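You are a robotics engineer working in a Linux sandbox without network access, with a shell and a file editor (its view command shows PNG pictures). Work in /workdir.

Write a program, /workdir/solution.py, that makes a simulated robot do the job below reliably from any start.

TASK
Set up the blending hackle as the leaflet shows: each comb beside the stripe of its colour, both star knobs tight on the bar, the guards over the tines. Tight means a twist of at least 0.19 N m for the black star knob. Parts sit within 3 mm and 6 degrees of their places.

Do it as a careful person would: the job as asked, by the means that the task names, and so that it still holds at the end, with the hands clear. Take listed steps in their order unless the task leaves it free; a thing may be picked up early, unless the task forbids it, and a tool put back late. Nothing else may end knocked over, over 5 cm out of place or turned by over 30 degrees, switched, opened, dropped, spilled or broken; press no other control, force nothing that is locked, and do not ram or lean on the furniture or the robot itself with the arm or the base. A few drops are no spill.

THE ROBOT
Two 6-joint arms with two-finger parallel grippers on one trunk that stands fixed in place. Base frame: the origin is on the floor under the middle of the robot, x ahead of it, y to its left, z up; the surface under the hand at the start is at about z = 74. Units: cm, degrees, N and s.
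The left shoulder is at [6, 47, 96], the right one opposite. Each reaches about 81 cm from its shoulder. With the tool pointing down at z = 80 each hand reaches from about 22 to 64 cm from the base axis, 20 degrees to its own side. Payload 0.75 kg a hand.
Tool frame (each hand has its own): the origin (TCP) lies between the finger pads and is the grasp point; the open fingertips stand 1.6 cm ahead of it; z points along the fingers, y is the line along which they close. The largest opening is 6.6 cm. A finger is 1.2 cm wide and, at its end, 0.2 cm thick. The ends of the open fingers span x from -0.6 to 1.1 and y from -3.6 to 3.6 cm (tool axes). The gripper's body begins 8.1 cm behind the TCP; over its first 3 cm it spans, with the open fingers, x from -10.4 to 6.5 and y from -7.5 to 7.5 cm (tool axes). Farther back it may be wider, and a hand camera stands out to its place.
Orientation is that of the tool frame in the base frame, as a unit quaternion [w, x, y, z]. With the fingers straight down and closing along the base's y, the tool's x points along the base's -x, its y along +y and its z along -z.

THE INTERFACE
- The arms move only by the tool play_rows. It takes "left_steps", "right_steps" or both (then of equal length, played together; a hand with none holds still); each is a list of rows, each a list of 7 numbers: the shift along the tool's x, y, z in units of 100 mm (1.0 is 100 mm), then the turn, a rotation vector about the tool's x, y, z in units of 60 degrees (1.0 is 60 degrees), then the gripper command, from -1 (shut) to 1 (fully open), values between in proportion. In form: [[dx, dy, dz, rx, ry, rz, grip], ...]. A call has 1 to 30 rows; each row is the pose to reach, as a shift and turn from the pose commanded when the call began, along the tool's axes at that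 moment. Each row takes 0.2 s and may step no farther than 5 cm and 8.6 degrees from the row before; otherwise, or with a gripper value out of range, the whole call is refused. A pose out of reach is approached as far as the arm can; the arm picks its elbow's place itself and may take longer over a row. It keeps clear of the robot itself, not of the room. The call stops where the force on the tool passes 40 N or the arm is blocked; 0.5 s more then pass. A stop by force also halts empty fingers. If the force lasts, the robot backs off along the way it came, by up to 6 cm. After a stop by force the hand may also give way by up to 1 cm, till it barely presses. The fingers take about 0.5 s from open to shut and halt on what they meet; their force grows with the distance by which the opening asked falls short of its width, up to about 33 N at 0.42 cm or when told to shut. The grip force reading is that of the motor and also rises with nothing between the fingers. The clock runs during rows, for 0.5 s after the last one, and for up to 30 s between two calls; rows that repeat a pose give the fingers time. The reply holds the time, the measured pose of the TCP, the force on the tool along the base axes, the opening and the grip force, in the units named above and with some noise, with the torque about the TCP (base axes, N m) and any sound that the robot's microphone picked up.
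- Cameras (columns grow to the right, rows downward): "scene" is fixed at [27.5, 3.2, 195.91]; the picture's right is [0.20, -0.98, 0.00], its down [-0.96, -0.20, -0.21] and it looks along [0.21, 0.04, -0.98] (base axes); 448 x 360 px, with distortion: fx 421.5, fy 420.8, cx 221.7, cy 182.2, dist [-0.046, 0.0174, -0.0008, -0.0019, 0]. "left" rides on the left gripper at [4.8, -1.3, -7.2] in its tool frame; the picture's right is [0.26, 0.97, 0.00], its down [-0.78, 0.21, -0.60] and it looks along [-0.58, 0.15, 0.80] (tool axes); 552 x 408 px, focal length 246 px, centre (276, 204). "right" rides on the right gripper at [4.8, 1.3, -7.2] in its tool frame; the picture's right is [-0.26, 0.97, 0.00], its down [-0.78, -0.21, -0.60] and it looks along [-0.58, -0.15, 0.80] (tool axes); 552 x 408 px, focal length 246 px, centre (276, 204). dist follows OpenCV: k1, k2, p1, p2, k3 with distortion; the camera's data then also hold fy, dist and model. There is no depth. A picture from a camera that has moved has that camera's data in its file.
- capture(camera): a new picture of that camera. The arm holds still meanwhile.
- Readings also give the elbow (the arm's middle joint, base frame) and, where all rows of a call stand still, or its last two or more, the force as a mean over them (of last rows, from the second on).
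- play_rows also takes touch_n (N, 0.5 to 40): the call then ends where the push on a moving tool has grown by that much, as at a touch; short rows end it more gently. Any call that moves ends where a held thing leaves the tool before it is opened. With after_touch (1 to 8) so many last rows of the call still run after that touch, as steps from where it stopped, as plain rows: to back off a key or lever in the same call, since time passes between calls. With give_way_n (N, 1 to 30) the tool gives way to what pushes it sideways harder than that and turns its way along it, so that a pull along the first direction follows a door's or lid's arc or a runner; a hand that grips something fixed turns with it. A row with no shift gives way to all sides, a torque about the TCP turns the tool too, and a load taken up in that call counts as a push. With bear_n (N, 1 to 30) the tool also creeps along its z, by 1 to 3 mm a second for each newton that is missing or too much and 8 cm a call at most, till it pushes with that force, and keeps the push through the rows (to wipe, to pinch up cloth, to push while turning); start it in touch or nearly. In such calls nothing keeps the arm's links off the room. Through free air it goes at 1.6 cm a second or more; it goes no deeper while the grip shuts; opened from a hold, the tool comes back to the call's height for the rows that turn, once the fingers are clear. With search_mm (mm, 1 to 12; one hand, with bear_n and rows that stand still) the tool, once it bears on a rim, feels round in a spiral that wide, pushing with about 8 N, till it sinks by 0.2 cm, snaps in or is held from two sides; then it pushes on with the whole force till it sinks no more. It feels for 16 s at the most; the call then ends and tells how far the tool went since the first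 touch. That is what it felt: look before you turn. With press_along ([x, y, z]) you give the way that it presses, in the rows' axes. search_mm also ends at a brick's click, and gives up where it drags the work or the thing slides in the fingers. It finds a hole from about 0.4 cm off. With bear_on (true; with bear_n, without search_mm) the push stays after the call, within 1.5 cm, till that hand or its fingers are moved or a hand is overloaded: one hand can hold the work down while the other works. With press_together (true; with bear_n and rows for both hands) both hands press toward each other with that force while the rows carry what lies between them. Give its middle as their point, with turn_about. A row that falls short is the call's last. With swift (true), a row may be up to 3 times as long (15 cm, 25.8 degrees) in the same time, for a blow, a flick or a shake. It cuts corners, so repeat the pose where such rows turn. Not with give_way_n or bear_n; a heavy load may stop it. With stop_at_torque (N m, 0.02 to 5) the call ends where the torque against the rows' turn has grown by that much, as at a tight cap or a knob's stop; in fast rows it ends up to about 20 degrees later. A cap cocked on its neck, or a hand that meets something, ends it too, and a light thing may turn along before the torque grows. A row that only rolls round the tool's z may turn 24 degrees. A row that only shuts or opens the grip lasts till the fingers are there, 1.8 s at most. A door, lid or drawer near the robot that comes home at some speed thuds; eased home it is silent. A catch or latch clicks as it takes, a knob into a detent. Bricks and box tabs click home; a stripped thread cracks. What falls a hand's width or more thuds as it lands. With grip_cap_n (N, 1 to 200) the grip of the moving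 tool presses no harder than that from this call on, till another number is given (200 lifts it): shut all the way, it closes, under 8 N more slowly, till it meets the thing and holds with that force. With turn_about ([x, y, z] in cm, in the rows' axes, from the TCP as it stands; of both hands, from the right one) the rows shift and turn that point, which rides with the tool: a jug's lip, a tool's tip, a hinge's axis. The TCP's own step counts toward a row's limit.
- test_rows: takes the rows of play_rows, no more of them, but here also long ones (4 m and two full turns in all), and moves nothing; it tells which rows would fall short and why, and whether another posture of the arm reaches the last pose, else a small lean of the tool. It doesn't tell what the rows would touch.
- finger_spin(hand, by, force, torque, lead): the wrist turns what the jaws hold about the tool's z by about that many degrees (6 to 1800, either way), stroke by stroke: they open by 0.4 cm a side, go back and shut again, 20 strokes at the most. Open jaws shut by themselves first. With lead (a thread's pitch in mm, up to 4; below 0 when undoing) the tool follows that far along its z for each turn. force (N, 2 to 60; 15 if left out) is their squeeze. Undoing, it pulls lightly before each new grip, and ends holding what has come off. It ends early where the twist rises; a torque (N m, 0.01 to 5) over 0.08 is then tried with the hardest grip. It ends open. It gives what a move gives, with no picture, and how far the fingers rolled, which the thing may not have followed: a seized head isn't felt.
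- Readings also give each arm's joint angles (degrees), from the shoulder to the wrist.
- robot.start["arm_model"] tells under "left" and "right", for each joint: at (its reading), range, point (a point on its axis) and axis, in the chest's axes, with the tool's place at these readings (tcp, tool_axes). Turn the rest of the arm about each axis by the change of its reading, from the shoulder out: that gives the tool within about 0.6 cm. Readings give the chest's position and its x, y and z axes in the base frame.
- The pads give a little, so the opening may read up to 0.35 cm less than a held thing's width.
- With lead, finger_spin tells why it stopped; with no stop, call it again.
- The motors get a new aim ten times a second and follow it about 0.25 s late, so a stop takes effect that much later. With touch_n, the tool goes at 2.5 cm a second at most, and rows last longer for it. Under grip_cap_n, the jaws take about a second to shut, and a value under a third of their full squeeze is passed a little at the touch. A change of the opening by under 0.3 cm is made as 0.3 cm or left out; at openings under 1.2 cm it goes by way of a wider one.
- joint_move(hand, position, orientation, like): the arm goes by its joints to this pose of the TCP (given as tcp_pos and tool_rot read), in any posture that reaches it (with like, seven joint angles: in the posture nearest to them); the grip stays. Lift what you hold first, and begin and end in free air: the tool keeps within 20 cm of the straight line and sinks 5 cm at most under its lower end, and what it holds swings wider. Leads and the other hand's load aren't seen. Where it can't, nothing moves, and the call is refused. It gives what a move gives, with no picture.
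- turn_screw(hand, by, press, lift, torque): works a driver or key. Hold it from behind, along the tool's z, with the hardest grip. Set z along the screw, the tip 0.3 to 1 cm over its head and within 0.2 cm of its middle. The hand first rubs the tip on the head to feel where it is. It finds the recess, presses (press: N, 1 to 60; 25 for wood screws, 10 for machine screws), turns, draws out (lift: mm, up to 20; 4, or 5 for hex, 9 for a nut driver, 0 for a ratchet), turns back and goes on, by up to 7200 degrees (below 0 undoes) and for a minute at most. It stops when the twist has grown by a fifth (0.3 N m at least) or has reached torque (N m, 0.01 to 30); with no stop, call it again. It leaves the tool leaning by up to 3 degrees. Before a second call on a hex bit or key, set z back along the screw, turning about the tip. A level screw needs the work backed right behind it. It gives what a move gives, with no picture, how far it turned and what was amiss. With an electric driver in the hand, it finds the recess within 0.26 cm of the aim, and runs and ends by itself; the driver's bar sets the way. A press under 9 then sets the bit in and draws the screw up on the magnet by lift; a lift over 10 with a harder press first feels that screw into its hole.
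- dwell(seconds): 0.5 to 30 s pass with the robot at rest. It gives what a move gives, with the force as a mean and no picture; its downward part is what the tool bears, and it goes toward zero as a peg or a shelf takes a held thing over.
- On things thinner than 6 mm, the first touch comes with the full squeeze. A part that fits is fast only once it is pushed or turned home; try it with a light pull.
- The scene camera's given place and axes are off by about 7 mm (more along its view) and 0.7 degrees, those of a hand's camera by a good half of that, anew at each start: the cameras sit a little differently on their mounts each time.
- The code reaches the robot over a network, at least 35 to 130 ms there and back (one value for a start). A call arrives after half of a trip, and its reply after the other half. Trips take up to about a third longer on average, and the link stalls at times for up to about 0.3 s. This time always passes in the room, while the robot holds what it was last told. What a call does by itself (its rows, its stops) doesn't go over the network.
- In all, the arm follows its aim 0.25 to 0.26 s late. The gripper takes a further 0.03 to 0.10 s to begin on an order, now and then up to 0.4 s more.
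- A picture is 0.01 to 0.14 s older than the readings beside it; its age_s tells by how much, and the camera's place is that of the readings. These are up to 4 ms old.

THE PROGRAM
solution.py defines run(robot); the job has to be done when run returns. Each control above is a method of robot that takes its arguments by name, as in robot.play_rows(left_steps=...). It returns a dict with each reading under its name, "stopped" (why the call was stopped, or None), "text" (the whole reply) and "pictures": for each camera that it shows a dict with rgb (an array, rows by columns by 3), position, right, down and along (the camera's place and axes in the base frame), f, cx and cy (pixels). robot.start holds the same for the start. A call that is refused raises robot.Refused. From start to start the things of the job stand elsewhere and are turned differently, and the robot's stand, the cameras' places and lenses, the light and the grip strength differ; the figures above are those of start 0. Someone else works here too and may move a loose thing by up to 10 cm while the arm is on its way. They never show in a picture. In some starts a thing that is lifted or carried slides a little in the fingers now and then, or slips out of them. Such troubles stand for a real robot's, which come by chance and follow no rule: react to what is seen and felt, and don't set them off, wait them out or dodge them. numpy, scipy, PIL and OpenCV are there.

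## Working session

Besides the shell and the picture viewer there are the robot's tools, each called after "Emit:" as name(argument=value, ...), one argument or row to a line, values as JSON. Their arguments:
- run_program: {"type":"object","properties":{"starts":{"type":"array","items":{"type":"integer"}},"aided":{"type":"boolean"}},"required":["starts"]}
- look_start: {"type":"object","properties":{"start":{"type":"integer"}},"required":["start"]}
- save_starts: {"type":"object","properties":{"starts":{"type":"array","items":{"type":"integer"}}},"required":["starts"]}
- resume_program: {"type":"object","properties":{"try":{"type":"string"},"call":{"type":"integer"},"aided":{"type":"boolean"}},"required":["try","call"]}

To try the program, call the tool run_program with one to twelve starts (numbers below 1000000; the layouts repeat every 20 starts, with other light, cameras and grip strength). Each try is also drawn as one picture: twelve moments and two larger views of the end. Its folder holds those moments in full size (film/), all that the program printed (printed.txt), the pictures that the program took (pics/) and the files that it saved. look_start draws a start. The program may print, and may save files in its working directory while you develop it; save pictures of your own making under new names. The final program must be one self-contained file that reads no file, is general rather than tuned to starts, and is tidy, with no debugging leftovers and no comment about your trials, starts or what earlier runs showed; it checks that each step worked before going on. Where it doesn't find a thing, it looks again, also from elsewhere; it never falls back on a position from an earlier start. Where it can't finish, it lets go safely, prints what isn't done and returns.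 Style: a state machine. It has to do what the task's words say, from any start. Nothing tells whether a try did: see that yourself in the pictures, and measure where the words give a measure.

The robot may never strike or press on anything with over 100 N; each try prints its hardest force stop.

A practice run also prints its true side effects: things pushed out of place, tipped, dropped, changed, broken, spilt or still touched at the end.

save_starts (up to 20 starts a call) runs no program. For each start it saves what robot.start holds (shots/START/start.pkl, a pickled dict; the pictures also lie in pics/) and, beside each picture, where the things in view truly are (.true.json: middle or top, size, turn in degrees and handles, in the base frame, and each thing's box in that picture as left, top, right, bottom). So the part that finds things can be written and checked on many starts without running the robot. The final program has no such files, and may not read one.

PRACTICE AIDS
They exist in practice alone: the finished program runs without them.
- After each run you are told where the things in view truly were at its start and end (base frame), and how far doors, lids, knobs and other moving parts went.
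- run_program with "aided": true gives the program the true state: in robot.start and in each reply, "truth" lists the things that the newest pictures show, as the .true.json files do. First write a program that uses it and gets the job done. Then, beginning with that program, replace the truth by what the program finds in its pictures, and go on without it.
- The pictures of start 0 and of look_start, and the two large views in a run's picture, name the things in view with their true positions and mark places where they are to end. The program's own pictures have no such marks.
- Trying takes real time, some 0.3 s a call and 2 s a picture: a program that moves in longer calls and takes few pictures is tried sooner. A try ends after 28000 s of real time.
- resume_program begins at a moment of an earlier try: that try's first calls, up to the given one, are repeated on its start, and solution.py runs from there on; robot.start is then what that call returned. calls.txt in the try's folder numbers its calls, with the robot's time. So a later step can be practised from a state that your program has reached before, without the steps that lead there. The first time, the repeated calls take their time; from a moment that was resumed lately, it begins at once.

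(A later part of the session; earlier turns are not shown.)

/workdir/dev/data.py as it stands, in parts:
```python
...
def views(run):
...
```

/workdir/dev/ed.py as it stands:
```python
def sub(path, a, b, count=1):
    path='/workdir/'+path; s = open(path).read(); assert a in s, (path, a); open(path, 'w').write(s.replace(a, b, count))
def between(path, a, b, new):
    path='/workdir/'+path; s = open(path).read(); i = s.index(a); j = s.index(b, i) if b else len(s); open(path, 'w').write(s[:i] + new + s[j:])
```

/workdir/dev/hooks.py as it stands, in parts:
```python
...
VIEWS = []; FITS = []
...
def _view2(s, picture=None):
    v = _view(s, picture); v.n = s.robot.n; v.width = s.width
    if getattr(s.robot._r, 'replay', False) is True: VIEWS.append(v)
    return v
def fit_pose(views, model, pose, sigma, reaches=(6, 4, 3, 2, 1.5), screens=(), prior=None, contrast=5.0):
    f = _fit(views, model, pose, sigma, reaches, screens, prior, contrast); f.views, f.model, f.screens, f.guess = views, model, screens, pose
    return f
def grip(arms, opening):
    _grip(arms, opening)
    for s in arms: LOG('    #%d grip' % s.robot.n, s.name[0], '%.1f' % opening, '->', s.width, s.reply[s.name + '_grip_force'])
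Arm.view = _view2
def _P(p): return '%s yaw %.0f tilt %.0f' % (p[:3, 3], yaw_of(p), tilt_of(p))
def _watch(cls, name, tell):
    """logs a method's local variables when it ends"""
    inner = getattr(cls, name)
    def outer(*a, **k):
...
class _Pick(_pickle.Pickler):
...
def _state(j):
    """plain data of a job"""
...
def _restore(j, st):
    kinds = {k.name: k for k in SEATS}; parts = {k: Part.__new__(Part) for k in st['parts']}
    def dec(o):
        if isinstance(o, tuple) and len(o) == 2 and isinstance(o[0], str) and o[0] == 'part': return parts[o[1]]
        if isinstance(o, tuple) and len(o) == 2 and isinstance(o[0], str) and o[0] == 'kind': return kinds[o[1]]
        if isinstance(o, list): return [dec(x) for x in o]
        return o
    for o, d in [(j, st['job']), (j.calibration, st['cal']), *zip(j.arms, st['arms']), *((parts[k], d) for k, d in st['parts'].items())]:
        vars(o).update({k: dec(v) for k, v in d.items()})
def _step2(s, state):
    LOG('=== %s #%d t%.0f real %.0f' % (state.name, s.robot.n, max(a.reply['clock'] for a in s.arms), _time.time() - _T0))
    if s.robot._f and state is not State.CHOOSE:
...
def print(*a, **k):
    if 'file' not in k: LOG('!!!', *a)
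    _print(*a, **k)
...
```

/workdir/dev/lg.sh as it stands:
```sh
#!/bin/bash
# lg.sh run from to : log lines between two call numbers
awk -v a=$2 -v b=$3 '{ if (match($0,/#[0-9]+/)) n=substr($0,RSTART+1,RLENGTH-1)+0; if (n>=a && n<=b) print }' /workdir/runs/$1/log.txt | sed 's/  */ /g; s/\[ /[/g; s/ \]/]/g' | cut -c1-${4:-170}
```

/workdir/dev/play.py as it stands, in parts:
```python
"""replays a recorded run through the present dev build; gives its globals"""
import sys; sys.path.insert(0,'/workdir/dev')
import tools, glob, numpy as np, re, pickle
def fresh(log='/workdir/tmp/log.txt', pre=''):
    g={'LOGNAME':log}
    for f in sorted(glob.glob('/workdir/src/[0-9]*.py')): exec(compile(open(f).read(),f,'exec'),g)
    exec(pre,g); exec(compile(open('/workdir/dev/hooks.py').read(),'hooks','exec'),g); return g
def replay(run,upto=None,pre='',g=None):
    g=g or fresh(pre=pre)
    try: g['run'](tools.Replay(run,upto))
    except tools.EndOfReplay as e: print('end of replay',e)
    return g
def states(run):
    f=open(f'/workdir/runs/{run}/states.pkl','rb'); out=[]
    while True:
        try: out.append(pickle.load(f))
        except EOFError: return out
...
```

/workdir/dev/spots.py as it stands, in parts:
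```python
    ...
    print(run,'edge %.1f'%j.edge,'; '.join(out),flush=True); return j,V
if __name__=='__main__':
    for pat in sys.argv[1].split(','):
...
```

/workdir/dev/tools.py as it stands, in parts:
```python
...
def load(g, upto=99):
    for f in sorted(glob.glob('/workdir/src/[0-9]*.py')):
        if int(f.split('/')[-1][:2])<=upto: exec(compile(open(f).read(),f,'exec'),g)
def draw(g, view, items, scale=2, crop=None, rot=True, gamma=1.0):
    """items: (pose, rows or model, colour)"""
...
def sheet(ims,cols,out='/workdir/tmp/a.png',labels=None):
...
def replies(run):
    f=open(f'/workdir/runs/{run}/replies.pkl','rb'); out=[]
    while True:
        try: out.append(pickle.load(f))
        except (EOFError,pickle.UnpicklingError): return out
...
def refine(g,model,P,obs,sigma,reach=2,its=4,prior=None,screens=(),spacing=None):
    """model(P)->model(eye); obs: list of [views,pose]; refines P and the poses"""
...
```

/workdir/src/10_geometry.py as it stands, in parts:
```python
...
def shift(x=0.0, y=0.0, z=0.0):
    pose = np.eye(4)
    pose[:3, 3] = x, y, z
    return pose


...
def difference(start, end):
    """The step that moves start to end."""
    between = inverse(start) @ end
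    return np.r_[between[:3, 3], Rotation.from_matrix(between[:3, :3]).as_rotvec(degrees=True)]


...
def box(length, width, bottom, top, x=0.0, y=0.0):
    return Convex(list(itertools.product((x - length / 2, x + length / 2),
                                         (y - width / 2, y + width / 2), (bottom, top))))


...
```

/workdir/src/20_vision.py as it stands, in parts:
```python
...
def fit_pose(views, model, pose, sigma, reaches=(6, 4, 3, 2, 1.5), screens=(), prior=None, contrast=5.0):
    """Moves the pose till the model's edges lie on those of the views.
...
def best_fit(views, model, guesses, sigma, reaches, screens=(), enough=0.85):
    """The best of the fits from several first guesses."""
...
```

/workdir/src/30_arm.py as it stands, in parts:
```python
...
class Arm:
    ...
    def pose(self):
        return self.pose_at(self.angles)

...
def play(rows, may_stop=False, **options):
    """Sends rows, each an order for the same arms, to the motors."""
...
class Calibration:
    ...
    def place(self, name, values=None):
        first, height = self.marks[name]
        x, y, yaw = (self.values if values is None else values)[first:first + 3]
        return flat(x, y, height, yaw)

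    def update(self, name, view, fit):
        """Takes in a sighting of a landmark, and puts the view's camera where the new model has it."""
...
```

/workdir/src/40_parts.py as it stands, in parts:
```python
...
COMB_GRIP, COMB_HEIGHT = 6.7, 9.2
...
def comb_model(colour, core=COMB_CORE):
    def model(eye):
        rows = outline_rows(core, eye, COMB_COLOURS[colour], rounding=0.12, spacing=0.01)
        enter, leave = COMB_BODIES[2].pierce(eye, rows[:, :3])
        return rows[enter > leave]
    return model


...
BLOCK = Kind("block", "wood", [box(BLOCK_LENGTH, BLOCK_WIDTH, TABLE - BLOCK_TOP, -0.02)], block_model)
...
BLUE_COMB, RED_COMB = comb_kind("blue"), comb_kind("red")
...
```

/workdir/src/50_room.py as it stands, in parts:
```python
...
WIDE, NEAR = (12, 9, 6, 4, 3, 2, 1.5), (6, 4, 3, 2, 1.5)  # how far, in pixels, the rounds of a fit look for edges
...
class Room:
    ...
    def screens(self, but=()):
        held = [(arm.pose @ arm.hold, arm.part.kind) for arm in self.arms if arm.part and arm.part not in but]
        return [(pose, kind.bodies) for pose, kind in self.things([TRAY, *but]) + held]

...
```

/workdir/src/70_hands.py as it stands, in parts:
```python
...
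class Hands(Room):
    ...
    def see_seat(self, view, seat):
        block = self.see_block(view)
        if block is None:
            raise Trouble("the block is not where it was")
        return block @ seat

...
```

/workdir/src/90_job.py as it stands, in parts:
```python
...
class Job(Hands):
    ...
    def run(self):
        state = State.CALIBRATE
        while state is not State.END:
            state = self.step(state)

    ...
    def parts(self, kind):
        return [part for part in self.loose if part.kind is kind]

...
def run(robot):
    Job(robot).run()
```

Emit:
run_program(
  starts=[0,1,5,9],
)

```text
start 0: the program ran to its end; ended at 421 s after 274 calls; force stops 0; side effects: none; picture: runs/021_start0/film.png
truly, at the start (base frame, cm): hackle block middle [55.4, -0.4, 76.8], turned -6.0 degrees; fine blue comb middle [67.7, 37.7, 79.2], turned 63.0 degrees; fine blue comb middle [56.2, 35.3, 79.2], turned 127.0 degrees; fine blue comb middle [43.9, 28.5, 79.2], turned -96.0 degrees; fine blue comb middle [65.0, 26.8, 79.2], turned -91.0 degrees; coarse red comb middle [62.3, 35.0, 79.2], turned -95.0 degrees; coarse red comb middle [49.0, 38.6, 79.2], turned -115.0 degrees; coarse red comb middle [49.7, 28.7, 79.2], turned 145.0 degrees; coarse red comb middle [40.4, 36.9, 79.2], turned 72.0 degrees; clamp bar middle [53.8, -22.5, 75.9], turned -8.0 degrees; tine guard middle [53.0, -28.5, 76.6], turned -8.0 degrees; tine guard middle [51.6, -32.9, 76.6], turned -8.0 degrees; black star knob middle [37.7, -40.5, 75.5], turned 33.0 degrees; black star knob middle [43.0, -37.0, 75.5], turned -30.0 degrees; hackle bar tray middle [52.6, -30.9, 74.6], turned -98.0 degrees
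truly, at the end (base frame, cm): hackle block middle [40.0, 1.4, 76.8], turned -92.0 degrees; fine blue comb middle [41.8, 3.6, 81.0], turned -93.0 degrees; fine blue comb middle [41.6, -0.9, 81.0], turned 87.0 degrees; fine blue comb middle [41.4, -5.4, 81.0], turned -93.0 degrees; fine blue comb middle [42.0, 8.1, 81.0], turned -93.0 degrees; coarse red comb middle [62.3, 35.0, 79.2], turned -95.0 degrees; coarse red comb middle [49.0, 38.6, 79.2], turned -115.0 degrees; coarse red comb middle [49.7, 28.7, 79.2], turned 145.0 degrees; coarse red comb middle [38.0, -5.2, 81.0], turned 87.0 degrees; clamp bar middle [53.8, -22.5, 75.9], turned -8.0 degrees; tine guard middle [53.0, -28.5, 76.6], turned -8.0 degrees; tine guard middle [51.6, -32.9, 76.6], turned -8.0 degrees; black star knob middle [37.7, -40.5, 75.5], turned 33.0 degrees; black star knob middle [43.0, -37.0, 75.5], turned -30.0 degrees; hackle bar tray middle [52.6, -30.9, 74.6], turned -98.0 degrees
comb: the blue comb is not seen in the fingers

start 1: the program ran to its end; ended at 195 s after 120 calls; force stops 1, the hardest at 42 N; side effects: hackle comb0 is still touched; picture: runs/021_start1/film.png
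truly, at the start (base frame, cm): hackle block middle [45.2, 0.8, 76.8], turned -137.0 degrees; fine blue comb middle [54.6, 41.1, 79.2], turned 21.0 degrees; fine blue comb middle [48.9, 32.5, 79.2], turned -44.0 degrees; fine blue comb middle [30.5, 27.4, 79.2], turned -58.0 degrees; fine blue comb middle [56.2, 25.0, 79.2], turned 85.0 degrees; coarse red comb middle [54.5, 36.6, 79.2], turned -12.0 degrees; coarse red comb middle [39.3, 40.9, 79.2], turned -106.0 degrees; coarse red comb middle [36.6, 25.2, 79.2], turned 107.0 degrees; coarse red comb middle [30.2, 37.0, 79.2], turned 38.0 degrees; clamp bar middle [43.7, -24.5, 75.9], turned -7.0 degrees; tine guard middle [43.0, -30.5, 76.6], turned -7.0 degrees; tine guard middle [42.4, -36.0, 76.6], turned -7.0 degrees; black star knob middle [33.6, -38.9, 75.5], turned 44.0 degrees; black star knob middle [38.3, -41.3, 75.5], turned 30.0 degrees; hackle comb tray middle [43.2, 33.7, 74.6], turned -86.0 degrees; hackle bar tray middle [42.7, -33.0, 74.6], turned -97.0 degrees
truly, at the end (base frame, cm): hackle block middle [36.9, 1.2, 76.8], turned -108.0 degrees; fine blue comb middle [36.6, -2.8, 84.7], turned -106.0 degrees; fine blue comb middle [38.2, -2.0, 81.2], turned -108.0 degrees; fine blue comb middle [36.9, -5.9, 81.0], turned -108.0 degrees; fine blue comb middle [56.2, 25.0, 79.2], turned 85.0 degrees; coarse red comb middle [54.5, 36.6, 79.2], turned -12.0 degrees; coarse red comb middle [39.3, 40.9, 79.2], turned -106.0 degrees; coarse red comb middle [36.6, 25.2, 79.2], turned 107.0 degrees; coarse red comb middle [30.2, 37.0, 79.2], turned 38.0 degrees; clamp bar middle [43.7, -24.5, 75.9], turned -7.0 degrees; tine guard middle [43.0, -30.5, 76.6], turned -7.0 degrees; tine guard middle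 [42.4, -36.0, 76.6], turned -7.0 degrees; black star knob middle [33.6, -38.9, 75.5], turned 44.0 degrees; black star knob middle [38.3, -41.3, 75.5], turned 30.0 degrees; hackle bar tray middle [42.7, -33.0, 74.6], turned -97.0 degrees; hackle comb tray middle [43.2, 33.7, 74.6], turned -86.0 degrees
comb: the blue comb is not where it was
comb: the left arm was stopped: stopped in row 3 (left hand): the force on the tool passed its limit at 42 N (the readings are from after the stop); the commanded pose is now the measured one

start 5: the program ran to its end; ended at 262 s after 142 calls; force stops 1, the hardest at 40 N; side effects: hackle comb2 is still touched; picture: runs/021_start5/film.png
truly, at the start (base frame, cm): hackle block middle [53.7, -2.6, 76.8], turned -175.0 degrees; fine blue comb middle [58.6, 42.0, 79.2], turned -163.0 degrees; fine blue comb middle [52.6, 32.1, 79.2], turned 109.0 degrees; fine blue comb middle [36.8, 24.7, 79.2], turned 14.0 degrees; fine blue comb middle [60.8, 23.5, 79.2], turned -12.0 degrees; coarse red comb middle [62.0, 33.9, 79.2], turned -103.0 degrees; coarse red comb middle [49.7, 40.6, 79.2], turned -96.0 degrees; coarse red comb middle [47.3, 25.8, 79.2], turned -100.0 degrees; coarse red comb middle [43.7, 30.0, 79.2], turned -63.0 degrees; clamp bar middle [48.3, -27.7, 75.9], turned -1.0 degrees; tine guard middle [48.2, -33.7, 76.6], turned -1.0 degrees; tine guard middle [48.1, -39.2, 76.6], turned -1.0 degrees; black star knob middle [35.0, -40.8, 75.5], turned 125.0 degrees; black star knob middle [43.9, -43.1, 75.5], turned 34.0 degrees
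truly, at the end (base frame, cm): hackle block middle [40.8, 0.9, 76.8], turned -97.0 degrees; fine blue comb middle [58.6, 42.0, 79.2], turned -163.0 degrees; fine blue comb middle [52.6, 32.1, 79.2], turned 109.0 degrees; fine blue comb middle [41.6, -6.1, 92.5], turned -97.0 degrees; fine blue comb middle [60.8, 23.5, 79.2], turned -12.0 degrees; coarse red comb middle [62.0, 33.9, 79.2], turned -103.0 degrees; coarse red comb middle [49.7, 40.6, 79.2], turned -96.0 degrees; coarse red comb middle [47.3, 25.8, 79.2], turned -100.0 degrees; coarse red comb middle [43.7, 30.0, 79.2], turned -63.0 degrees; clamp bar middle [48.3, -27.7, 75.9], turned -1.0 degrees; tine guard middle [48.2, -33.7, 76.6], turned -1.0 degrees; tine guard middle [48.1, -39.2, 76.6], turned -1.0 degrees; black star knob middle [35.0, -40.8, 75.5], turned 125.0 degrees; black star knob middle [43.9, -43.1, 75.5], turned 34.0 degrees; hackle bar tray middle [48.2, -36.2, 74.6], turned -91.0 degrees; hackle leaflet middle [83.7, -6.4, 87.3], turned -84.0 degrees
comb: the block is not where it was
comb: the block is not where it was
comb: the block is not where it was

start 9: the program ran to its end; ended at 389 s after 236 calls; force stops 1, the hardest at 40 N; side effects: hackle comb5 is still touched; picture: runs/021_start9/film.png
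truly, at the start (base frame, cm): hackle block middle [42.4, 4.4, 76.8], turned -8.0 degrees; fine blue comb middle [57.4, 44.5, 79.2], turned 150.0 degrees; fine blue comb middle [47.4, 32.8, 79.2], turned -142.0 degrees; fine blue comb middle [29.3, 29.2, 79.2], turned 79.0 degrees; fine blue comb middle [50.3, 25.8, 79.2], turned -39.0 degrees; coarse red comb middle [53.2, 34.0, 79.2], turned 57.0 degrees; coarse red comb middle [46.4, 45.1, 79.2], turned 14.0 degrees; coarse red comb middle [35.2, 25.4, 79.2], turned -9.0 degrees; coarse red comb middle [32.4, 41.4, 79.2], turned -87.0 degrees; clamp bar middle [40.0, -25.2, 75.9], turned 0.0 degrees; tine guard middle [46.5, -32.8, 76.6], turned -2.0 degrees; tine guard middle [46.3, -38.3, 76.6], turned -2.0 degrees; black star knob middle [33.4, -44.2, 75.5], turned -69.0 degrees; black star knob middle [41.6, -42.9, 75.5], turned -32.0 degrees; hackle comb tray middle [43.9, 34.8, 74.6], turned -87.0 degrees; hackle bar tray middle [46.5, -35.3, 74.6], turned -92.0 degrees
truly, at the end (base frame, cm): hackle block middle [35.4, -3.3, 76.8], turned -69.0 degrees; fine blue comb middle [36.2, -0.6, 81.0], turned 111.0 degrees; fine blue comb middle [34.6, 3.7, 81.0], turned 111.0 degrees; fine blue comb middle [39.5, -8.9, 81.0], turned 111.0 degrees; fine blue comb middle [37.9, -4.8, 81.0], turned -69.0 degrees; coarse red comb middle [53.2, 34.0, 79.2], turned 57.0 degrees; coarse red comb middle [34.8, -6.9, 90.3], turned -69.0 degrees; coarse red comb middle [34.8, -6.2, 81.1], turned -69.0 degrees; coarse red comb middle [36.2, -10.3, 81.0], turned -69.0 degrees; clamp bar middle [40.0, -25.2, 75.9], turned 0.0 degrees; tine guard middle [46.5, -32.8, 76.6], turned -2.0 degrees; tine guard middle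 [46.3, -38.3, 76.6], turned -2.0 degrees; black star knob middle [33.4, -44.2, 75.5], turned -69.0 degrees; black star knob middle [41.6, -42.9, 75.5], turned -32.0 degrees; hackle bar tray middle [46.5, -35.3, 74.6], turned -92.0 degrees
comb: the red comb is not where it was
comb: the left arm was stopped: stopped in row 9 (left hand): the force on the tool passed its limit at 40 N (the readings are from after the stop); the commanded pose is now the measured one
```

```bash
cd /workdir && for s in 0 1 5 9; do echo "#### $s"; grep -E "^===|!!!|CONFIRM|STOP|SOUND|PULL|EXC|Error" runs/021_start$s/log.txt | grep -v CHOOSE | sed 's/  */ /g; s/\[ /[/g' | cut -c1-150; done
```

```text
#### 0
=== CALIBRATE #0 t0 real 0
=== SURVEY #0 t0 real 0
=== TOW #16 t23 real 32
 pull PULL [1. -1. 105. 16.] lean 12 gone 16.0
=== TOW #36 t66 real 67
 pull PULL [1. -1. 195. 2.] lean 0 gone 1.9
=== TOW #48 t85 real 83
 pull PULL [1. 1. 225. 12.] lean 40 gone 13.0
=== TOW #65 t113 real 109
 pull PULL [1. -1. 45. 4.] lean 0 gone 3.7
=== TOW #78 t134 real 126
 pull PULL [-1. 1. 210. 10.] lean 8 gone 9.8
=== TOW #95 t164 real 149
=== COMB #95 t164 real 149
 confirm #116l share 0.88 n 56 CONFIRM blue comb True [0.09 -0.02 0.55 0.91 -1.34 0.34]
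=== COMB #116 t196 real 175
 confirm #136l share 0.84 n 48 CONFIRM blue comb True [0.06 -0.02 0.28 0.23 -0.1 -0.13]
=== COMB #136 t222 real 200
 confirm #159l share 0.83 n 60 CONFIRM blue comb False [-0.09 0.09 1.16 -0.77 0.3 -0.75]
=== COMB #159 t260 real 236
 aim log failed TypeError("'NoneType' object is not subscriptable")
!!! comb: the blue comb is not seen in the fingers
=== RECOVER #174 t283 real 262
=== SURVEY #178 t291 real 269
=== COMB #194 t314 real 289
 confirm #213l share 0.92 n 54 CONFIRM blue comb True [0.04 -0.07 0.27 0.93 -0.46 -0.3 ]
=== COMB #213 t346 real 314
 confirm #231l share 0.75 n 47 CONFIRM blue comb False [0.1 0.11 0.84 -0.23 -1.1 0.53]
=== COMB #231 t370 real 335
 confirm #256l share 1.00 n 53 CONFIRM blue comb True [0.03 -0.06 0.29 0.69 -0.24 -0.35]
=== COMB #256 t396 real 360
 confirm #274l share 0.56 n 35 CONFIRM red comb False [-0.17 0.02 1.04 0.5 1.88 0.95]
#### 1
=== CALIBRATE #0 t0 real 0
=== SURVEY #0 t0 real 0
=== TOW #16 t22 real 31
 pull PULL [1. -1. 165. 14.] lean 16 gone 13.8
=== TOW #37 t65 real 68
=== COMB #37 t65 real 68
 confirm #59l share 0.98 n 65 CONFIRM blue comb True [0.05 -0.07 0.42 0.73 -0.78 0.02]
=== COMB #59 t92 real 95
 confirm #77l share 0.84 n 53 CONFIRM blue comb False [0.11 -0.03 0.79 0.56 -0.89 0.67]
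=== COMB #77 t118 real 119
!!! comb: the blue comb is not where it was
=== RECOVER #82 t132 real 127
=== SURVEY #82 t132 real 127
=== COMB #98 t155 real 147
#120 STOP play_rows {} clock: 195.2
!!! comb: the left arm was stopped: stopped in row 3 (left hand): the force on the tool passed its limit at 42 N (the readings are from after the stop
=== RECOVER #120 t195 real 186
#### 5
=== CALIBRATE #0 t0 real 0
=== SURVEY #0 t0 real 0
=== TOW #16 t22 real 30
 pull PULL [-1. 1. 255. 12.] lean 2 gone 12.1
=== TOW #34 t62 real 63
#41 STOP play_rows {} clock: 77.5
 pull PULL [-1. -1. 135. 14.] lean 42 gone 15.8
=== TOW #55 t98 real 96
 pull PULL [1. -1. 135. 8.] lean 4 gone 7.9
=== TOW #71 t129 real 122
=== COMB #71 t129 real 122
 aim log failed TypeError("'NoneType' object is not subscriptable")
!!! comb: the block is not where it was
=== RECOVER #80 t146 real 135
=== SURVEY #85 t158 real 144
=== COMB #101 t179 real 162
 aim log failed TypeError("'NoneType' object is not subscriptable")
!!! comb: the block is not where it was
=== RECOVER #111 t204 real 179
=== SURVEY #116 t215 real 188
=== COMB #132 t236 real 207
 aim log failed TypeError("'NoneType' object is not subscriptable")
!!! comb: the block is not where it was
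=== RECOVER #142 t262 real 225
#### 9
=== CALIBRATE #0 t0 real 0
=== SURVEY #0 t0 real 0
=== TOW #16 t22 real 28
 pull PULL [1. -1. 90. 6.] lean 0 gone 5.7
=== TOW #30 t57 real 57
 pull PULL [1. 1. 225. 10.] lean 26 gone 10.4
=== TOW #46 t87 real 84
 pull PULL [-1. 1. 240. 12.] lean 8 gone 12.2
=== TOW #64 t124 real 114
=== COMB #64 t124 real 114
 confirm #85l share 0.96 n 64 CONFIRM blue comb True [0.01 -0.05 0.14 0.09 -0.61 0.12]
=== COMB #85 t155 real 140
 confirm #103l share 0.85 n 56 CONFIRM blue comb False [-0.08 0.06 0.67 -0.91 1. 0.59]
=== COMB #103 t182 real 163
 confirm #124r share 0.91 n 53 CONFIRM blue comb True [0.07 0.1 0.42 -1.02 -0.56 -0.02]
=== COMB #124 t211 real 188
 confirm #149l share 0.93 n 65 CONFIRM blue comb True [0.08 -0.07 0.25 0.41 -0.08 0.31]
=== COMB #149 t244 real 216
 confirm #167l share 0.80 n 37 CONFIRM blue comb True [0.07 -0.1 0.17 1. 0.14 -0.06]
=== COMB #167 t271 real 239
 confirm #186l share 0.99 n 78 CONFIRM red comb True [0.05 -0. 0.49 0.21 -0.97 0.07]
=== COMB #186 t300 real 262
 confirm #204l share 0.86 n 61 CONFIRM red comb False [0.12 -0.03 0.93 0.54 -1.06 0.8 ]
=== COMB #204 t324 real 283
!!! comb: the red comb is not where it was
=== RECOVER #207 t333 real 288
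=== SURVEY #207 t333 real 288
=== COMB #223 t357 real 309
#236 STOP play_rows {} clock: 388.7
!!! comb: the left arm was stopped: stopped in row 9 (left hand): the force on the tool passed its limit at 40 N (the readings are from after the stop
=== RECOVER #236 t389 real 333
```

```bash
cd /workdir && cat > dev/fits.py <<'EOF'
"""fits.py name 'run:upto,run:upto' [scale crop cols] [ns]: replays and draws the fits made in a watched method"""
import sys; sys.path.insert(0,'/workdir/dev')
from play import *; from tools import *
def collect(name,runs,ns=None):
    out=[]
    for r in runs.split(','):
        run,*up=r.split(':'); cache=f'/workdir/tmp/fits_{run}.pkl'
        g=replay(run,int(up[0]) if up else None)
        out+=[(g,run,v,f) for n,v,f in g['FITS'] if n in name.split(',') and (not ns or v.n in ns)]
    return out
if __name__=='__main__':
    a=sys.argv; scale,crop,cols=(int(x) for x in a[3:6]); ns=eval(a[6]) if len(a)>6 else None
    F=collect(a[1],a[2],ns)
    sheet([draw(g,v,[(f.pose,f.model,(0,255,0),f.screens)],scale=scale,crop=crop or None,gamma=.8) for g,run,v,f in F],cols,labels=['%s #%d %.2f'%(run.split('start')[1],v.n,f.share) for g,run,v,f in F])
EOF
time python dev/fits.py confirm 021_start9:205,021_start1:78 3 110 3
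```

```text
end of replay (206, 'play_rows')
end of replay (79, 'play_rows')
real	0m32.195s
user	0m30.689s
sys	0m1.824s
```

View /workdir/tmp/a.png

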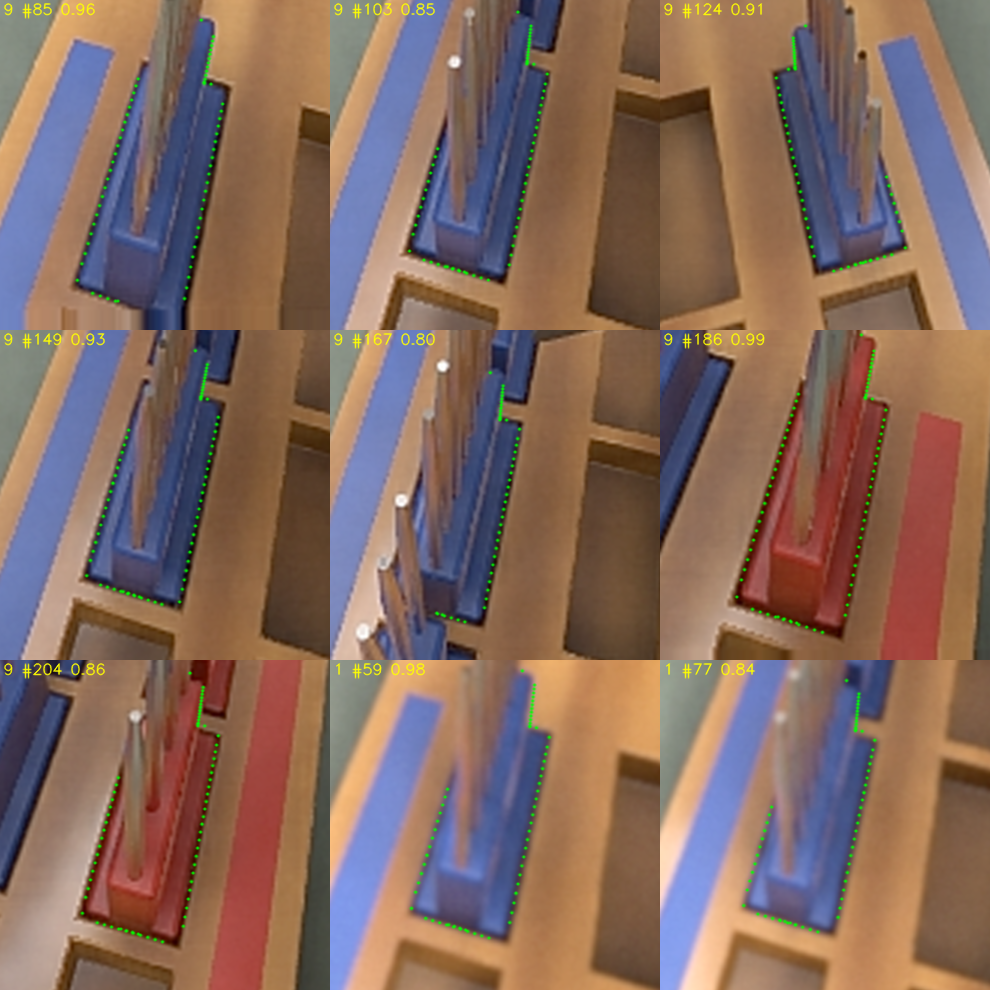

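```bash
cd /workdir && ls runs/021_start9 && python - <<'EOF'
import sys; sys.path.insert(0,'dev')
from ed import *
sub('dev/hooks.py','''    if getattr(s.robot._r, 'replay', False) is True: VIEWS.append(v)
''','''    if getattr(s.robot._r, 'replay', False) is True: VIEWS.append(v)
    if 'JOB' in globals() and globals().get('VIEWFILE', s.robot._f):
        import zlib
        fr = _sys._getframe(1); chain = []; loc = {}
        while fr:
            chain.append(fr.f_code.co_name)
            for k in ('seat', 'rim', 'rest'):
                if k in fr.f_locals: loc.setdefault(k, fr.f_locals[k])
            for k in ('part', 'knob'):
                if isinstance(fr.f_locals.get(k), Part): loc.setdefault('part', id(fr.f_locals[k]))
            fr = fr.f_back
        with open(globals().get('VIEWFILE', 'views.pkl'), 'ab') as f: _pickle.dump((v.n, s.name, [c for c in chain if c not in ('outer', '<dictcomp>')][:4], loc, zlib.compress(_pickle.dumps(_state(JOB)))), f)
''')
sub('dev/hooks.py',"        vars(o).update({k: dec(v) for k, v in d.items()})\n","        vars(o).update({k: dec(v) for k, v in d.items()})\n    return parts\n")
open('dev/play.py','a').write('''
import functools, zlib
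@functools.lru_cache(1)
def _replies(run): return [r for r in tools.replies(run) if not isinstance(r[2],str)]
def index(run):
    f=open(f'/workdir/runs/{run}/views.pkl','rb'); out=[]
    while True:
        try: out.append(pickle.load(f))
        except EOFError: return out
def moments(g,run,test):
    """job, view and locals at each picture of a run for which test(n, callers) holds"""
    R=_replies(run); first=index(run)[0][0]; off=0 if first<5 else states(run)[0][0]
    for n,hand,chain,loc,z in index(run):
        if not test(n,chain): continue
        class Rb: start=R[0][2]; Refused=Exception
        j=g['Job'](Rb); parts=g['_restore'](j,pickle.loads(zlib.decompress(z))); a=getattr(j,hand)
        v=g['_view'](a,R[n-off][2]['pictures'][hand]); v.n=n; v.chain=chain
        yield j,v,{**loc,'part':parts.get(loc.get('part'))}
''')
EOF
cat > tmp/mk.py <<'EOF'
import sys; sys.path.insert(0,'/workdir/dev')
from play import *
run=sys.argv[1]; replay(run,pre=f"VIEWFILE='/workdir/runs/{run}/views.pkl'")
EOF
(python tmp/mk.py 021_start0; python tmp/mk.py 021_start1) & (python tmp/mk.py 021_start5; python tmp/mk.py 021_start9); wait; ls -la runs/021_start*/views.pkl
```

```text
calls.txt
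film
film.png
log.txt
pics
printed.txt
replies.pkl
solution.py
states.pkl
comb: the block is not where it was
comb: the block is not where it was
comb: the block is not where it was
end of replay (143, 'play_rows')
comb: the blue comb is not seen in the fingers
end of replay (275, 'play_rows')
comb: the blue comb is not where it was
comb: the left arm was stopped: stopped in row 3 (left hand): the force on the tool passed its limit at 42 N (the readings are from after the stop); the commanded pose is now the measured one
end of replay (121, 'play_rows')
comb: the red comb is not where it was
comb: the left arm was stopped: stopped in row 9 (left hand): the force on the tool passed its limit at 40 N (the readings are from after the stop); the commanded pose is now the measured one
end of replay (237, 'play_rows')
-rw-r--r-- 1 agent agent 2512157 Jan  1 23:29 runs/021_start0/views.pkl
-rw-r--r-- 1 agent agent 1177706 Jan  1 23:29 runs/021_start1/views.pkl
-rw-r--r-- 1 agent agent 1063798 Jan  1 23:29 runs/021_start5/views.pkl
-rw-r--r-- 1 agent agent 2291401 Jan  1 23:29 runs/021_start9/views.pkl
```

```bash
cd /workdir && cat > dev/g.py <<'EOF'
"""from g import * : the present sources and the dev tools"""
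import sys; sys.path.insert(0,'/workdir/dev')
from play import *; from tools import *
g=fresh(); globals().update({k:v for k,v in g.items() if k not in('print','run') and not k.startswith('__')})
def runs(pat): return sorted((d.split('/')[-1] for p in pat.split(',') for d in glob.glob('/workdir/runs/'+p)),key=lambda d:(d[:3],int(d.split('start')[1])))
def D(v,items,scale=2,crop=None,gamma=.8): return draw(g,v,items,scale=scale,crop=crop,gamma=gamma)
GREEN,REDC,CYAN=(0,255,0),(255,0,0),(0,255,255)
EOF
cat > tmp/c.py <<'EOF'
import sys; sys.path.insert(0,'/workdir/dev')
from g import *
for run in runs('021_*'):
    for j,v,L in moments(g,run,lambda n,c:'confirm' in c):
        p=L['part']; place=j.see_seat(v,L['seat']); sc=j.screens([p]); o=[]
        for st in (shift(),shift(z=-1.2),shift(.2,0,-1.2),shift(-.2,0,-1.2),shift(0,.2,-1.2),shift(0,-.2,-1.2),shift(z=-.5),shift(x=.4)):
            f=fit_pose([v],p.kind.seated_model,place@st,[.03,.03,.03,.1,.1,.5],(3,2,1.5),sc); o.append('%.2f'%f.share)
            if len(o)==1: f0=f
        print(run,v.n,' '.join(o),f0.count,difference(place,f0.pose))
ims=[]
for j,v,L in moments(g,'021_start5',lambda n,c:n in(80,111)):
    ims.append(D(v,[(j.block,block_model,GREEN,j.screens([BLOCK]))],1))
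for j,v,L in moments(g,'021_start0',lambda n,c:n in(173,174,172)):
    a=v.arm; ims.append(D(v,[(a.pose@a.hold,a.part.kind.model,GREEN)],1))
sheet(ims,2)
EOF
python tmp/c.py; dev/lg.sh 021_start5 71 81; dev/lg.sh 021_start0 159 174
```

```text
021_start0 116 0.53 0.20 0.00 0.60 0.00 0.40 0.33 0.33 8 [-0.   -0.01  0.   -0.01  0.    0.09]
021_start0 136 0.55 0.40 0.00 0.60 0.00 0.40 0.50 0.38 12 [-0.   -0.03  0.   -0.03  0.   -0.1 ]
021_start0 159 0.75 0.09 0.43 0.00 0.09 0.00 0.32 0.30 50 [-0.1   0.01  0.    0.02  0.1   0.1 ]
021_start0 213 0.73 0.60 0.00 0.80 0.00 0.60 0.50 0.45 16 [-0.   -0.02  0.01 -0.03  0.   -0.12]
021_start0 231 0.59 0.43 0.00 0.00 0.00 0.00 0.50 0.18 10 [ 0.   -0.01  0.   -0.01  0.    0.11]
021_start0 256 0.85 0.60 0.00 0.80 0.00 0.20 0.78 0.32 17 [-0.   -0.01  0.   -0.01  0.   -0.02]
021_start0 274 0.75 0.40 0.20 0.00 0.00 0.60 0.78 0.54 9 [ 0.   -0.02  0.   -0.02 -0.    0.18]
021_start1 59 0.73 0.00 0.00 0.00 0.00 0.00 0.78 0.47 11 [ 0.   -0.03  0.   -0.02 -0.    0.24]
021_start1 77 0.57 0.40 0.00 0.00 0.00 0.00 0.78 0.33 8 [ 0.   -0.03  0.   -0.02 -0.    0.24]
021_start9 85 0.97 0.20 0.00 0.40 0.00 0.00 0.80 0.83 59 [ 0.   -0.04  0.   -0.04 -0.01  0.12]
021_start9 103 0.81 0.40 0.80 0.00 0.00 0.00 0.70 0.54 22 [-0.    0.02  0.    0.02  0.    0.1 ]
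021_start9 124 0.86 0.00 0.00 0.00 0.40 0.00 0.00 0.50 19 [-0.    0.05  0.01  0.05  0.   -0.03]
021_start9 149 0.53 0.60 0.00 0.80 0.00 0.00 0.80 0.33 8 [-0.   -0.03  0.   -0.02  0.    0.24]
021_start9 167 0.61 0.00 0.00 0.40 0.00 0.00 0.64 0.38 11 [-0.   -0.02  0.   -0.02  0.    0.2 ]
021_start9 186 0.61 0.67 0.83 0.80 0.00 0.00 0.80 0.56 37 [0.   0.01 0.   0.02 0.   0.17]
021_start9 204 0.73 0.40 0.00 0.80 0.00 0.00 0.80 0.47 11 [ 0.   -0.02  0.   -0.01 -0.    0.15]
 see_block #71l share 0.99 n 373 [40.87 0.84 77.6] yaw -97 tilt 0 surprise 1 resid [0.03 0.01 -0.12 0.6 -0.02 -0.]
 pull PULL [1. -1. 135. 8.] lean 4 gone 7.9
=== TOW #71 t129 real 122
 plan fault 0.0 None
 plan fault 0.0 None
=== CHOOSE #71 t129 real 122
=== COMB #71 t129 real 122
 #72 t134 l rows 18 tip [35.58 23.91 85.58] miss [0.09 -0.1 0.35] lean 20 w 3.98 F [1.4, -1.2, 4.7] 
 sight #73l share 0.92 n 60 blue comb [37.02 24.94 80.9] yaw 15 tilt 1 off [0.13 0.54 -0.11 -1.13 -0.65 1.67]
 #74 grip l 1.6 -> 1.58 0.1
 #75 t138 l rows 7 tip [37.09 24.85 80.97] miss [0.08 -0.08 0.06] lean 21 w 1.58 F [0.9, -1.7, 3.8] 
 #76 grip l 0.0 -> 0.14 19.9
 #77 t140 l rows 5 tip [36.94 24.99 83.62] miss [-0.2 0.1 -0.34] lean 21 w 0.14 F [1.0, 0.8, -6.3] 
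 see_held #78l share 0.86 n 73 blue comb moved [-0.05 0.02 0.16 -0.78 0.13 0.45]
 #79 t146 l rows 28 tip [41.7 -6.11 94.41] miss [0.03 0.09 -0.13] lean 25 w 0.14 F [-9.1, 10.9, -2.7] 
 see_held #80l share 0.93 n 80 blue comb moved [-0.03 0.01 0.2 -0.87 0.61 0.55]
 see_block #80l share 1.00 n 31 NONE
 aim log failed TypeError("'NoneType' object is not subscriptable")
!!! comb: the block is not where it was
=== RECOVER #80 t146 real 135
 #81 t153 l rows 29 tip [35.34 17.76 81.61] miss [0.17 -0.12 -0.45] lean 23 w 0.14 F [1.2, -1.6, 3.0] 
 see_block #159l share 0.91 n 369 [39.98 0.62 77.6] yaw -94 tilt 0 surprise 7 resid [-0.16 0.14 0.08 0.49 -0.17 0.07]
 confirm #159l share 0.83 n 60 CONFIRM blue comb False [-0.09 0.09 1.16 -0.77 0.3 -0.75]
=== CHOOSE #159 t260 real 236
=== COMB #159 t260 real 236
 #160 t262 l rows 6 tip [41.84 3.56 87.96] miss [-0.31 0.1 -0.86] lean 5 w 4.04 F [13.2, -15.1, 0.2] 
 sight #161l share 0.81 n 48 blue comb [41.94 2.75 84.09] yaw -94 tilt 2 off [0.27 -0.1 -0.25 -1.07 -0.17 0.07]
 #162 grip l 1.6 -> 1.54 0.1
 #163 t265 l rows 6 tip [42.05 2.8 84.25] miss [0.11 0.05 0.15] lean 6 w 1.54 F [0.4, -1.3, 3.3] 
 #164 grip l 0.0 -> 0.08 32.6
 #165 t268 l rows 5 tip [42.1 2.73 86.99] miss [0.09 -0.1 -0.11] lean 7 w 0.08 F [6.5, -8.1, -3.5] 
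 see_held #166l share 0.54 n 40 blue comb moved [-0.01 0.04 -0.06 0.2 0.03 1.58]
 #167 t270 l rows 7 tip [41.78 2.88 94.52] miss [-0.07 0.06 -0.05] lean 6 w 0.08 F [14.0, -18.2, 3.0] 
 see_held #168l share 0.70 n 51 blue comb moved [0. 0. 0. 0. 0. 0.]
 see_block #168l share 1.00 n 288 [39.94 0.62 77.6] yaw -94 tilt 0 surprise 1 resid [0.02 -0.08 0.02 -0.1 -0.03 -0.01]
 aim #168l MISS [-0.29 0.47 13.16]
 #169 t274 l rows 12 tip [42.3 1.65 85.39] miss [0.59 -0.05 1.77] lean 4 w 0.08 F [-2.0, 4.2, 14.7] 
 see_held #170l share 0.49 n 37 blue comb moved [0.06 -0.06 -0. -1. 3.49 -11.2]
 see_block #170l share 0.99 n 322 [39.93 0.61 77.6] yaw -94 tilt 0 surprise 0 resid [0.03 -0.03 0.01 0.11 -0.03 0.04]
 aim #170l MISS [0.35 0.16 3.92]
 #171 t277 l rows 11 tip [42.89 1.29 85.35] miss [0.85 -0.37 2.38] lean 6 w 0.08 F [5.7, -6.6, 20.1] 
 see_held #172l share 0.61 n 50 blue comb moved [0. 0. 0. 0. 0. 0.]
 see_block #172l share 0.99 n 341 [39.93 0.61 77.6] yaw -94 tilt 0 surprise 1 resid [0. -0.02 0.03 0.1 -0.14 0.19]
 aim #172l MISS [0.99 0.13 3.29]
 #173 t283 l rows 28 tip [41.73 3.08 84.75] miss [-0.42 -0.85 0.54] lean 30 w 0.1 F [0.6, 0.0, 24.2] 
 see_held #174l share 0.34 n 25 blue comb moved [0.24 0. 0.38 -0.5 16.57 4.69]
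 aim log failed TypeError("'NoneType' object is not subscriptable")
!!! comb: the blue comb is not seen in the fingers
=== RECOVER #174 t283 real 262
```

View /workdir/tmp/a.png

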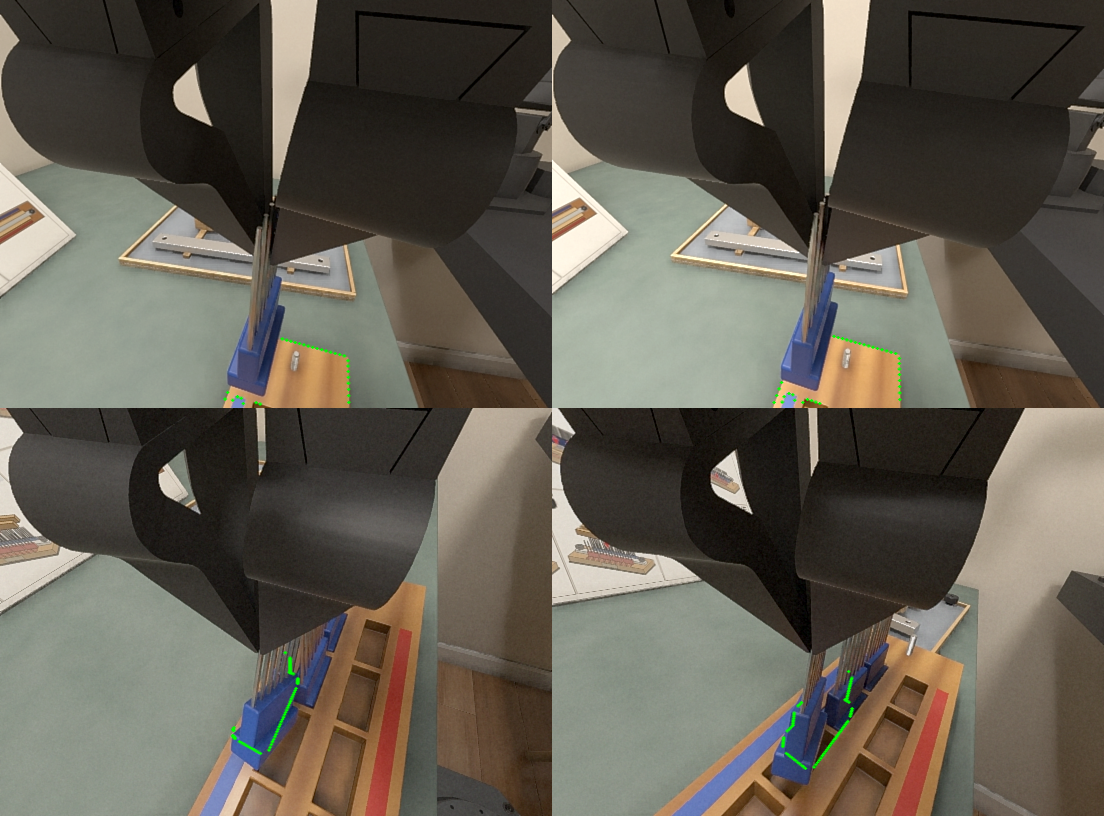

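```bash
cd /workdir && cat > tmp/c.py <<'EOF'
import sys; sys.path.insert(0,'/workdir/dev')
from g import *
for run in runs('021_*'):
    for j,v,L in moments(g,run,lambda n,c:'confirm' in c):
        p=L['part']; place=j.see_seat(v,L['seat']); sc=j.screens([p,BLOCK]); o=[]
        for st in (shift(),shift(z=-1.2),shift(.2,0,-1.2),shift(-.2,0,-1.2),shift(0,.2,-1.2),shift(0,-.2,-1.2),shift(z=-.5),shift(x=.4)):
            f=fit_pose([v],p.kind.seated_model,place@st,[.03,.03,.03,.1,.1,.5],(3,2,1.5),sc); o.append('%.2f'%f.share)
            if len(o)==1: f0=f
        f=best_fit([v], p.kind.seated_model, [place @ shift(z=z) for z in (0, 1.2)],[0.2, 0.2, 0.3, 2, 2, 2], NEAR, sc, 1)
        print(run,v.n,' '.join(o),f0.count,difference(place,f0.pose)[:3],'%.2f'%f.share,difference(place,f.pose))
EOF
python tmp/c.py
```

```text
021_start0 116 0.84 0.34 0.32 0.38 0.00 0.22 0.41 0.56 53 [ 0.01  0.01 -0.  ] 0.89 [ 0.08 -0.05  0.2   0.85 -0.07 -0.33]
021_start0 136 0.81 0.42 0.37 0.66 0.00 0.19 0.55 0.46 46 [ 0.01 -0.01 -0.  ] 0.81 [ 0.05 -0.02  0.28  0.25 -0.14 -0.13]
021_start0 159 0.75 0.62 0.42 0.63 0.62 0.41 0.71 0.30 50 [-0.1   0.01  0.  ] 0.83 [-0.09  0.09  1.16 -0.77  0.3  -0.75]
021_start0 213 0.86 0.39 0.32 0.66 0.00 0.16 0.55 0.55 50 [ 0.01  0.   -0.  ] 0.90 [ 0.04 -0.07  0.26  0.91 -0.45 -0.3 ]
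021_start0 231 0.83 0.05 0.00 0.30 0.00 0.37 0.71 0.49 49 [ 0.01 -0.02  0.  ] 0.89 [ 0.04 -0.11  0.1   1.    0.07 -0.05]
021_start0 256 0.88 0.44 0.39 0.68 0.02 0.22 0.76 0.45 46 [ 0.01 -0.   -0.  ] 1.00 [ 0.03 -0.07  0.29  0.7  -0.24 -0.35]
021_start0 274 0.88 0.40 0.37 0.47 0.00 0.30 0.55 0.58 53 [ 0.01 -0.01 -0.  ] 0.97 [ 0.03 -0.04  0.19  0.42 -0.39  0.36]
021_start1 59 0.74 0.39 0.35 0.40 0.00 0.20 0.39 0.45 49 [ 0.   -0.01  0.  ] 0.98 [ 0.05 -0.07  0.43  0.78 -0.78 -0.02]
021_start1 77 0.70 0.40 0.34 0.58 0.00 0.16 0.61 0.46 43 [ 0.01 -0.   -0.  ] 0.90 [ 0.06 -0.04  0.38  0.41 -0.45  0.13]
021_start9 85 0.97 0.35 0.33 0.38 0.00 0.36 0.46 0.83 65 [ 0.01 -0.04  0.  ] 0.96 [ 0.02 -0.05  0.14  0.12 -0.56  0.11]
021_start9 103 0.77 0.36 0.61 0.34 0.17 0.00 0.59 0.37 49 [-0.03 -0.01 -0.  ] 0.88 [-0.07  0.08  0.32 -1.05  0.32  0.14]
021_start9 124 0.62 0.38 0.35 0.57 0.22 0.00 0.58 0.40 36 [ 0.04  0.   -0.01] 0.90 [ 0.07  0.11  0.42 -1.11 -0.57 -0.01]
021_start9 149 0.90 0.32 0.28 0.52 0.00 0.24 0.57 0.61 65 [ 0.02 -0.03  0.  ] 0.93 [ 0.08 -0.07  0.25  0.45 -0.08  0.29]
021_start9 167 0.68 0.58 0.55 0.61 0.00 0.00 0.66 0.68 32 [ 0.01  0.   -0.  ] 0.80 [ 0.06 -0.1   0.16  1.07  0.15 -0.14]
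021_start9 186 0.70 0.34 0.35 0.34 0.08 0.27 0.46 0.53 54 [-0.01  0.01  0.  ] 0.99 [ 0.05 -0.01  0.49  0.21 -0.98  0.07]
021_start9 204 0.73 0.33 0.33 0.45 0.00 0.20 0.48 0.42 48 [ 0.02 -0.04  0.  ] 0.86 [ 0.12 -0.03  0.93  0.54 -1.06  0.8 ]
```

```bash
cd /workdir && dev/lg.sh 021_start0 143 159 | grep -v see_block; cat > tmp/c.py <<'EOF'
import sys; sys.path.insert(0,'/workdir/dev')
from g import *
obs=[]; ims=[]
for run in runs('021_*'):
    for j,v,L in moments(g,run,lambda n,c:'confirm' in c):
        p=L['part']; place=j.see_seat(v,L['seat']); sc=j.screens([p,BLOCK])
        if (run,v.n) in (('021_start0',159),('021_start9',204),('021_start9',124),('021_start1',59)):
            ims.append(D(v,[(place,p.kind.seated_model,GREEN,sc)],5,100))
        if (run,v.n)!=('021_start0',159) and p.kind is BLUE_COMB: obs.append([[v],place,sc])
sheet(ims,2)
def model(P):
    L,W,H,l,w,h=P
    return comb_model('blue',[box(L,W,H-.05-COMB_GRIP,H-COMB_GRIP),box(l,w,H-.01-COMB_GRIP,h-COMB_GRIP)])
refine(g,model,[3.76,1.56,1.1,3.76,.66,3.1],obs,[.04,.04,.02,.1,.1,.5])
EOF
python tmp/c.py
```

```text
 see_held #143l share 0.60 n 61 blue comb moved [-0.08 -0.01 0.15 -3.82 4.8 -0.15]
 #145 t243 l rows 36 tip [42.04 2.85 92.48] miss [-0.02 0.24 -0.1] lean 14 w 0.12 F [13.8, -14.4, -0.8] 
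 see_held #146l share 0.60 n 59 blue comb moved [-0.04 0.02 0.21 -4.02 5.73 -0.11]
 aim #146l MISS [0.08 0.3 11.36]
 #147 t246 l rows 9 tip [41.96 2.64 83.37] miss [-0.02 -0. 0.05] lean 15 w 0.12 F [-5.0, 4.0, 0.1] 
 see_held #148l share 0.67 n 64 blue comb moved [-0.06 0.08 0.1 -4.65 5.23 0.28]
 aim #148l MISS [-0.04 -0.02 2.11]
 #149 t248 l rows 3 tip [42.07 2.68 82.8] miss [0.12 0.05 0.04] lean 15 w 0.12 F [-0.1, 0.8, 3.1] 
 see_held #150l share 0.69 n 42 blue comb moved [0. 0. 0. 0. 0. 0.]
 aim #150l MISS [-0.01 -0.91 2.46]
 #151 t252 l rows 19 tip [41.84 1.99 82.18] miss [-0.14 -0.17 0.08] lean 3 w 0.12 F [-10.0, 14.7, 1.0] 
 see_held #152l share 0.93 n 70 blue comb moved [0. 0. 0. 0. 0. 0.]
 aim #152l MISS [0.07 0.61 1.19]
 #153 t254 l rows 4 tip [41.86 1.34 82.35] miss [-0.11 0.26 -0.15] lean 3 w 0.12 F [-12.8, 18.8, 1.1] 
 see_held #154l share 0.75 n 70 blue comb moved [0. -0.01 -0.02 -0.99 0.23 1.14]
 aim #154l MISS [0.07 -0.05 1.35]
 #155 t256 l rows 8 tip [41.86 0.94 81.57] miss [-0.13 -0.14 0.75] lean 2 w 0.14 F [-2.6, 1.2, 13.3] push [10.56 -11.87 -16.29] twist 0.11
 aim #156l MISS [0.17 -0.52 0.57]
 #157 grip l 1.6 -> 1.54 0.1
 #158 t260 l rows 5 tip [42.32 0.56 85.13] miss [0.38 -0.3 0.99] lean 3 w 1.54 F [5.4, -6.8, -0.1] 
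 confirm #159l share 0.83 n 60 CONFIRM blue comb False [-0.09 0.09 1.16 -0.77 0.3 -0.75]
=== CHOOSE #159 t260 real 236
=== COMB #159 t260 real 236
[3.813, 1.603, 1.169, 3.853, 0.587, 3.286] +- [0.012, 0.006, 0.036, 0.017, 0.013, 0.062] share [0.84 0.9  0.92] med 0.168
```

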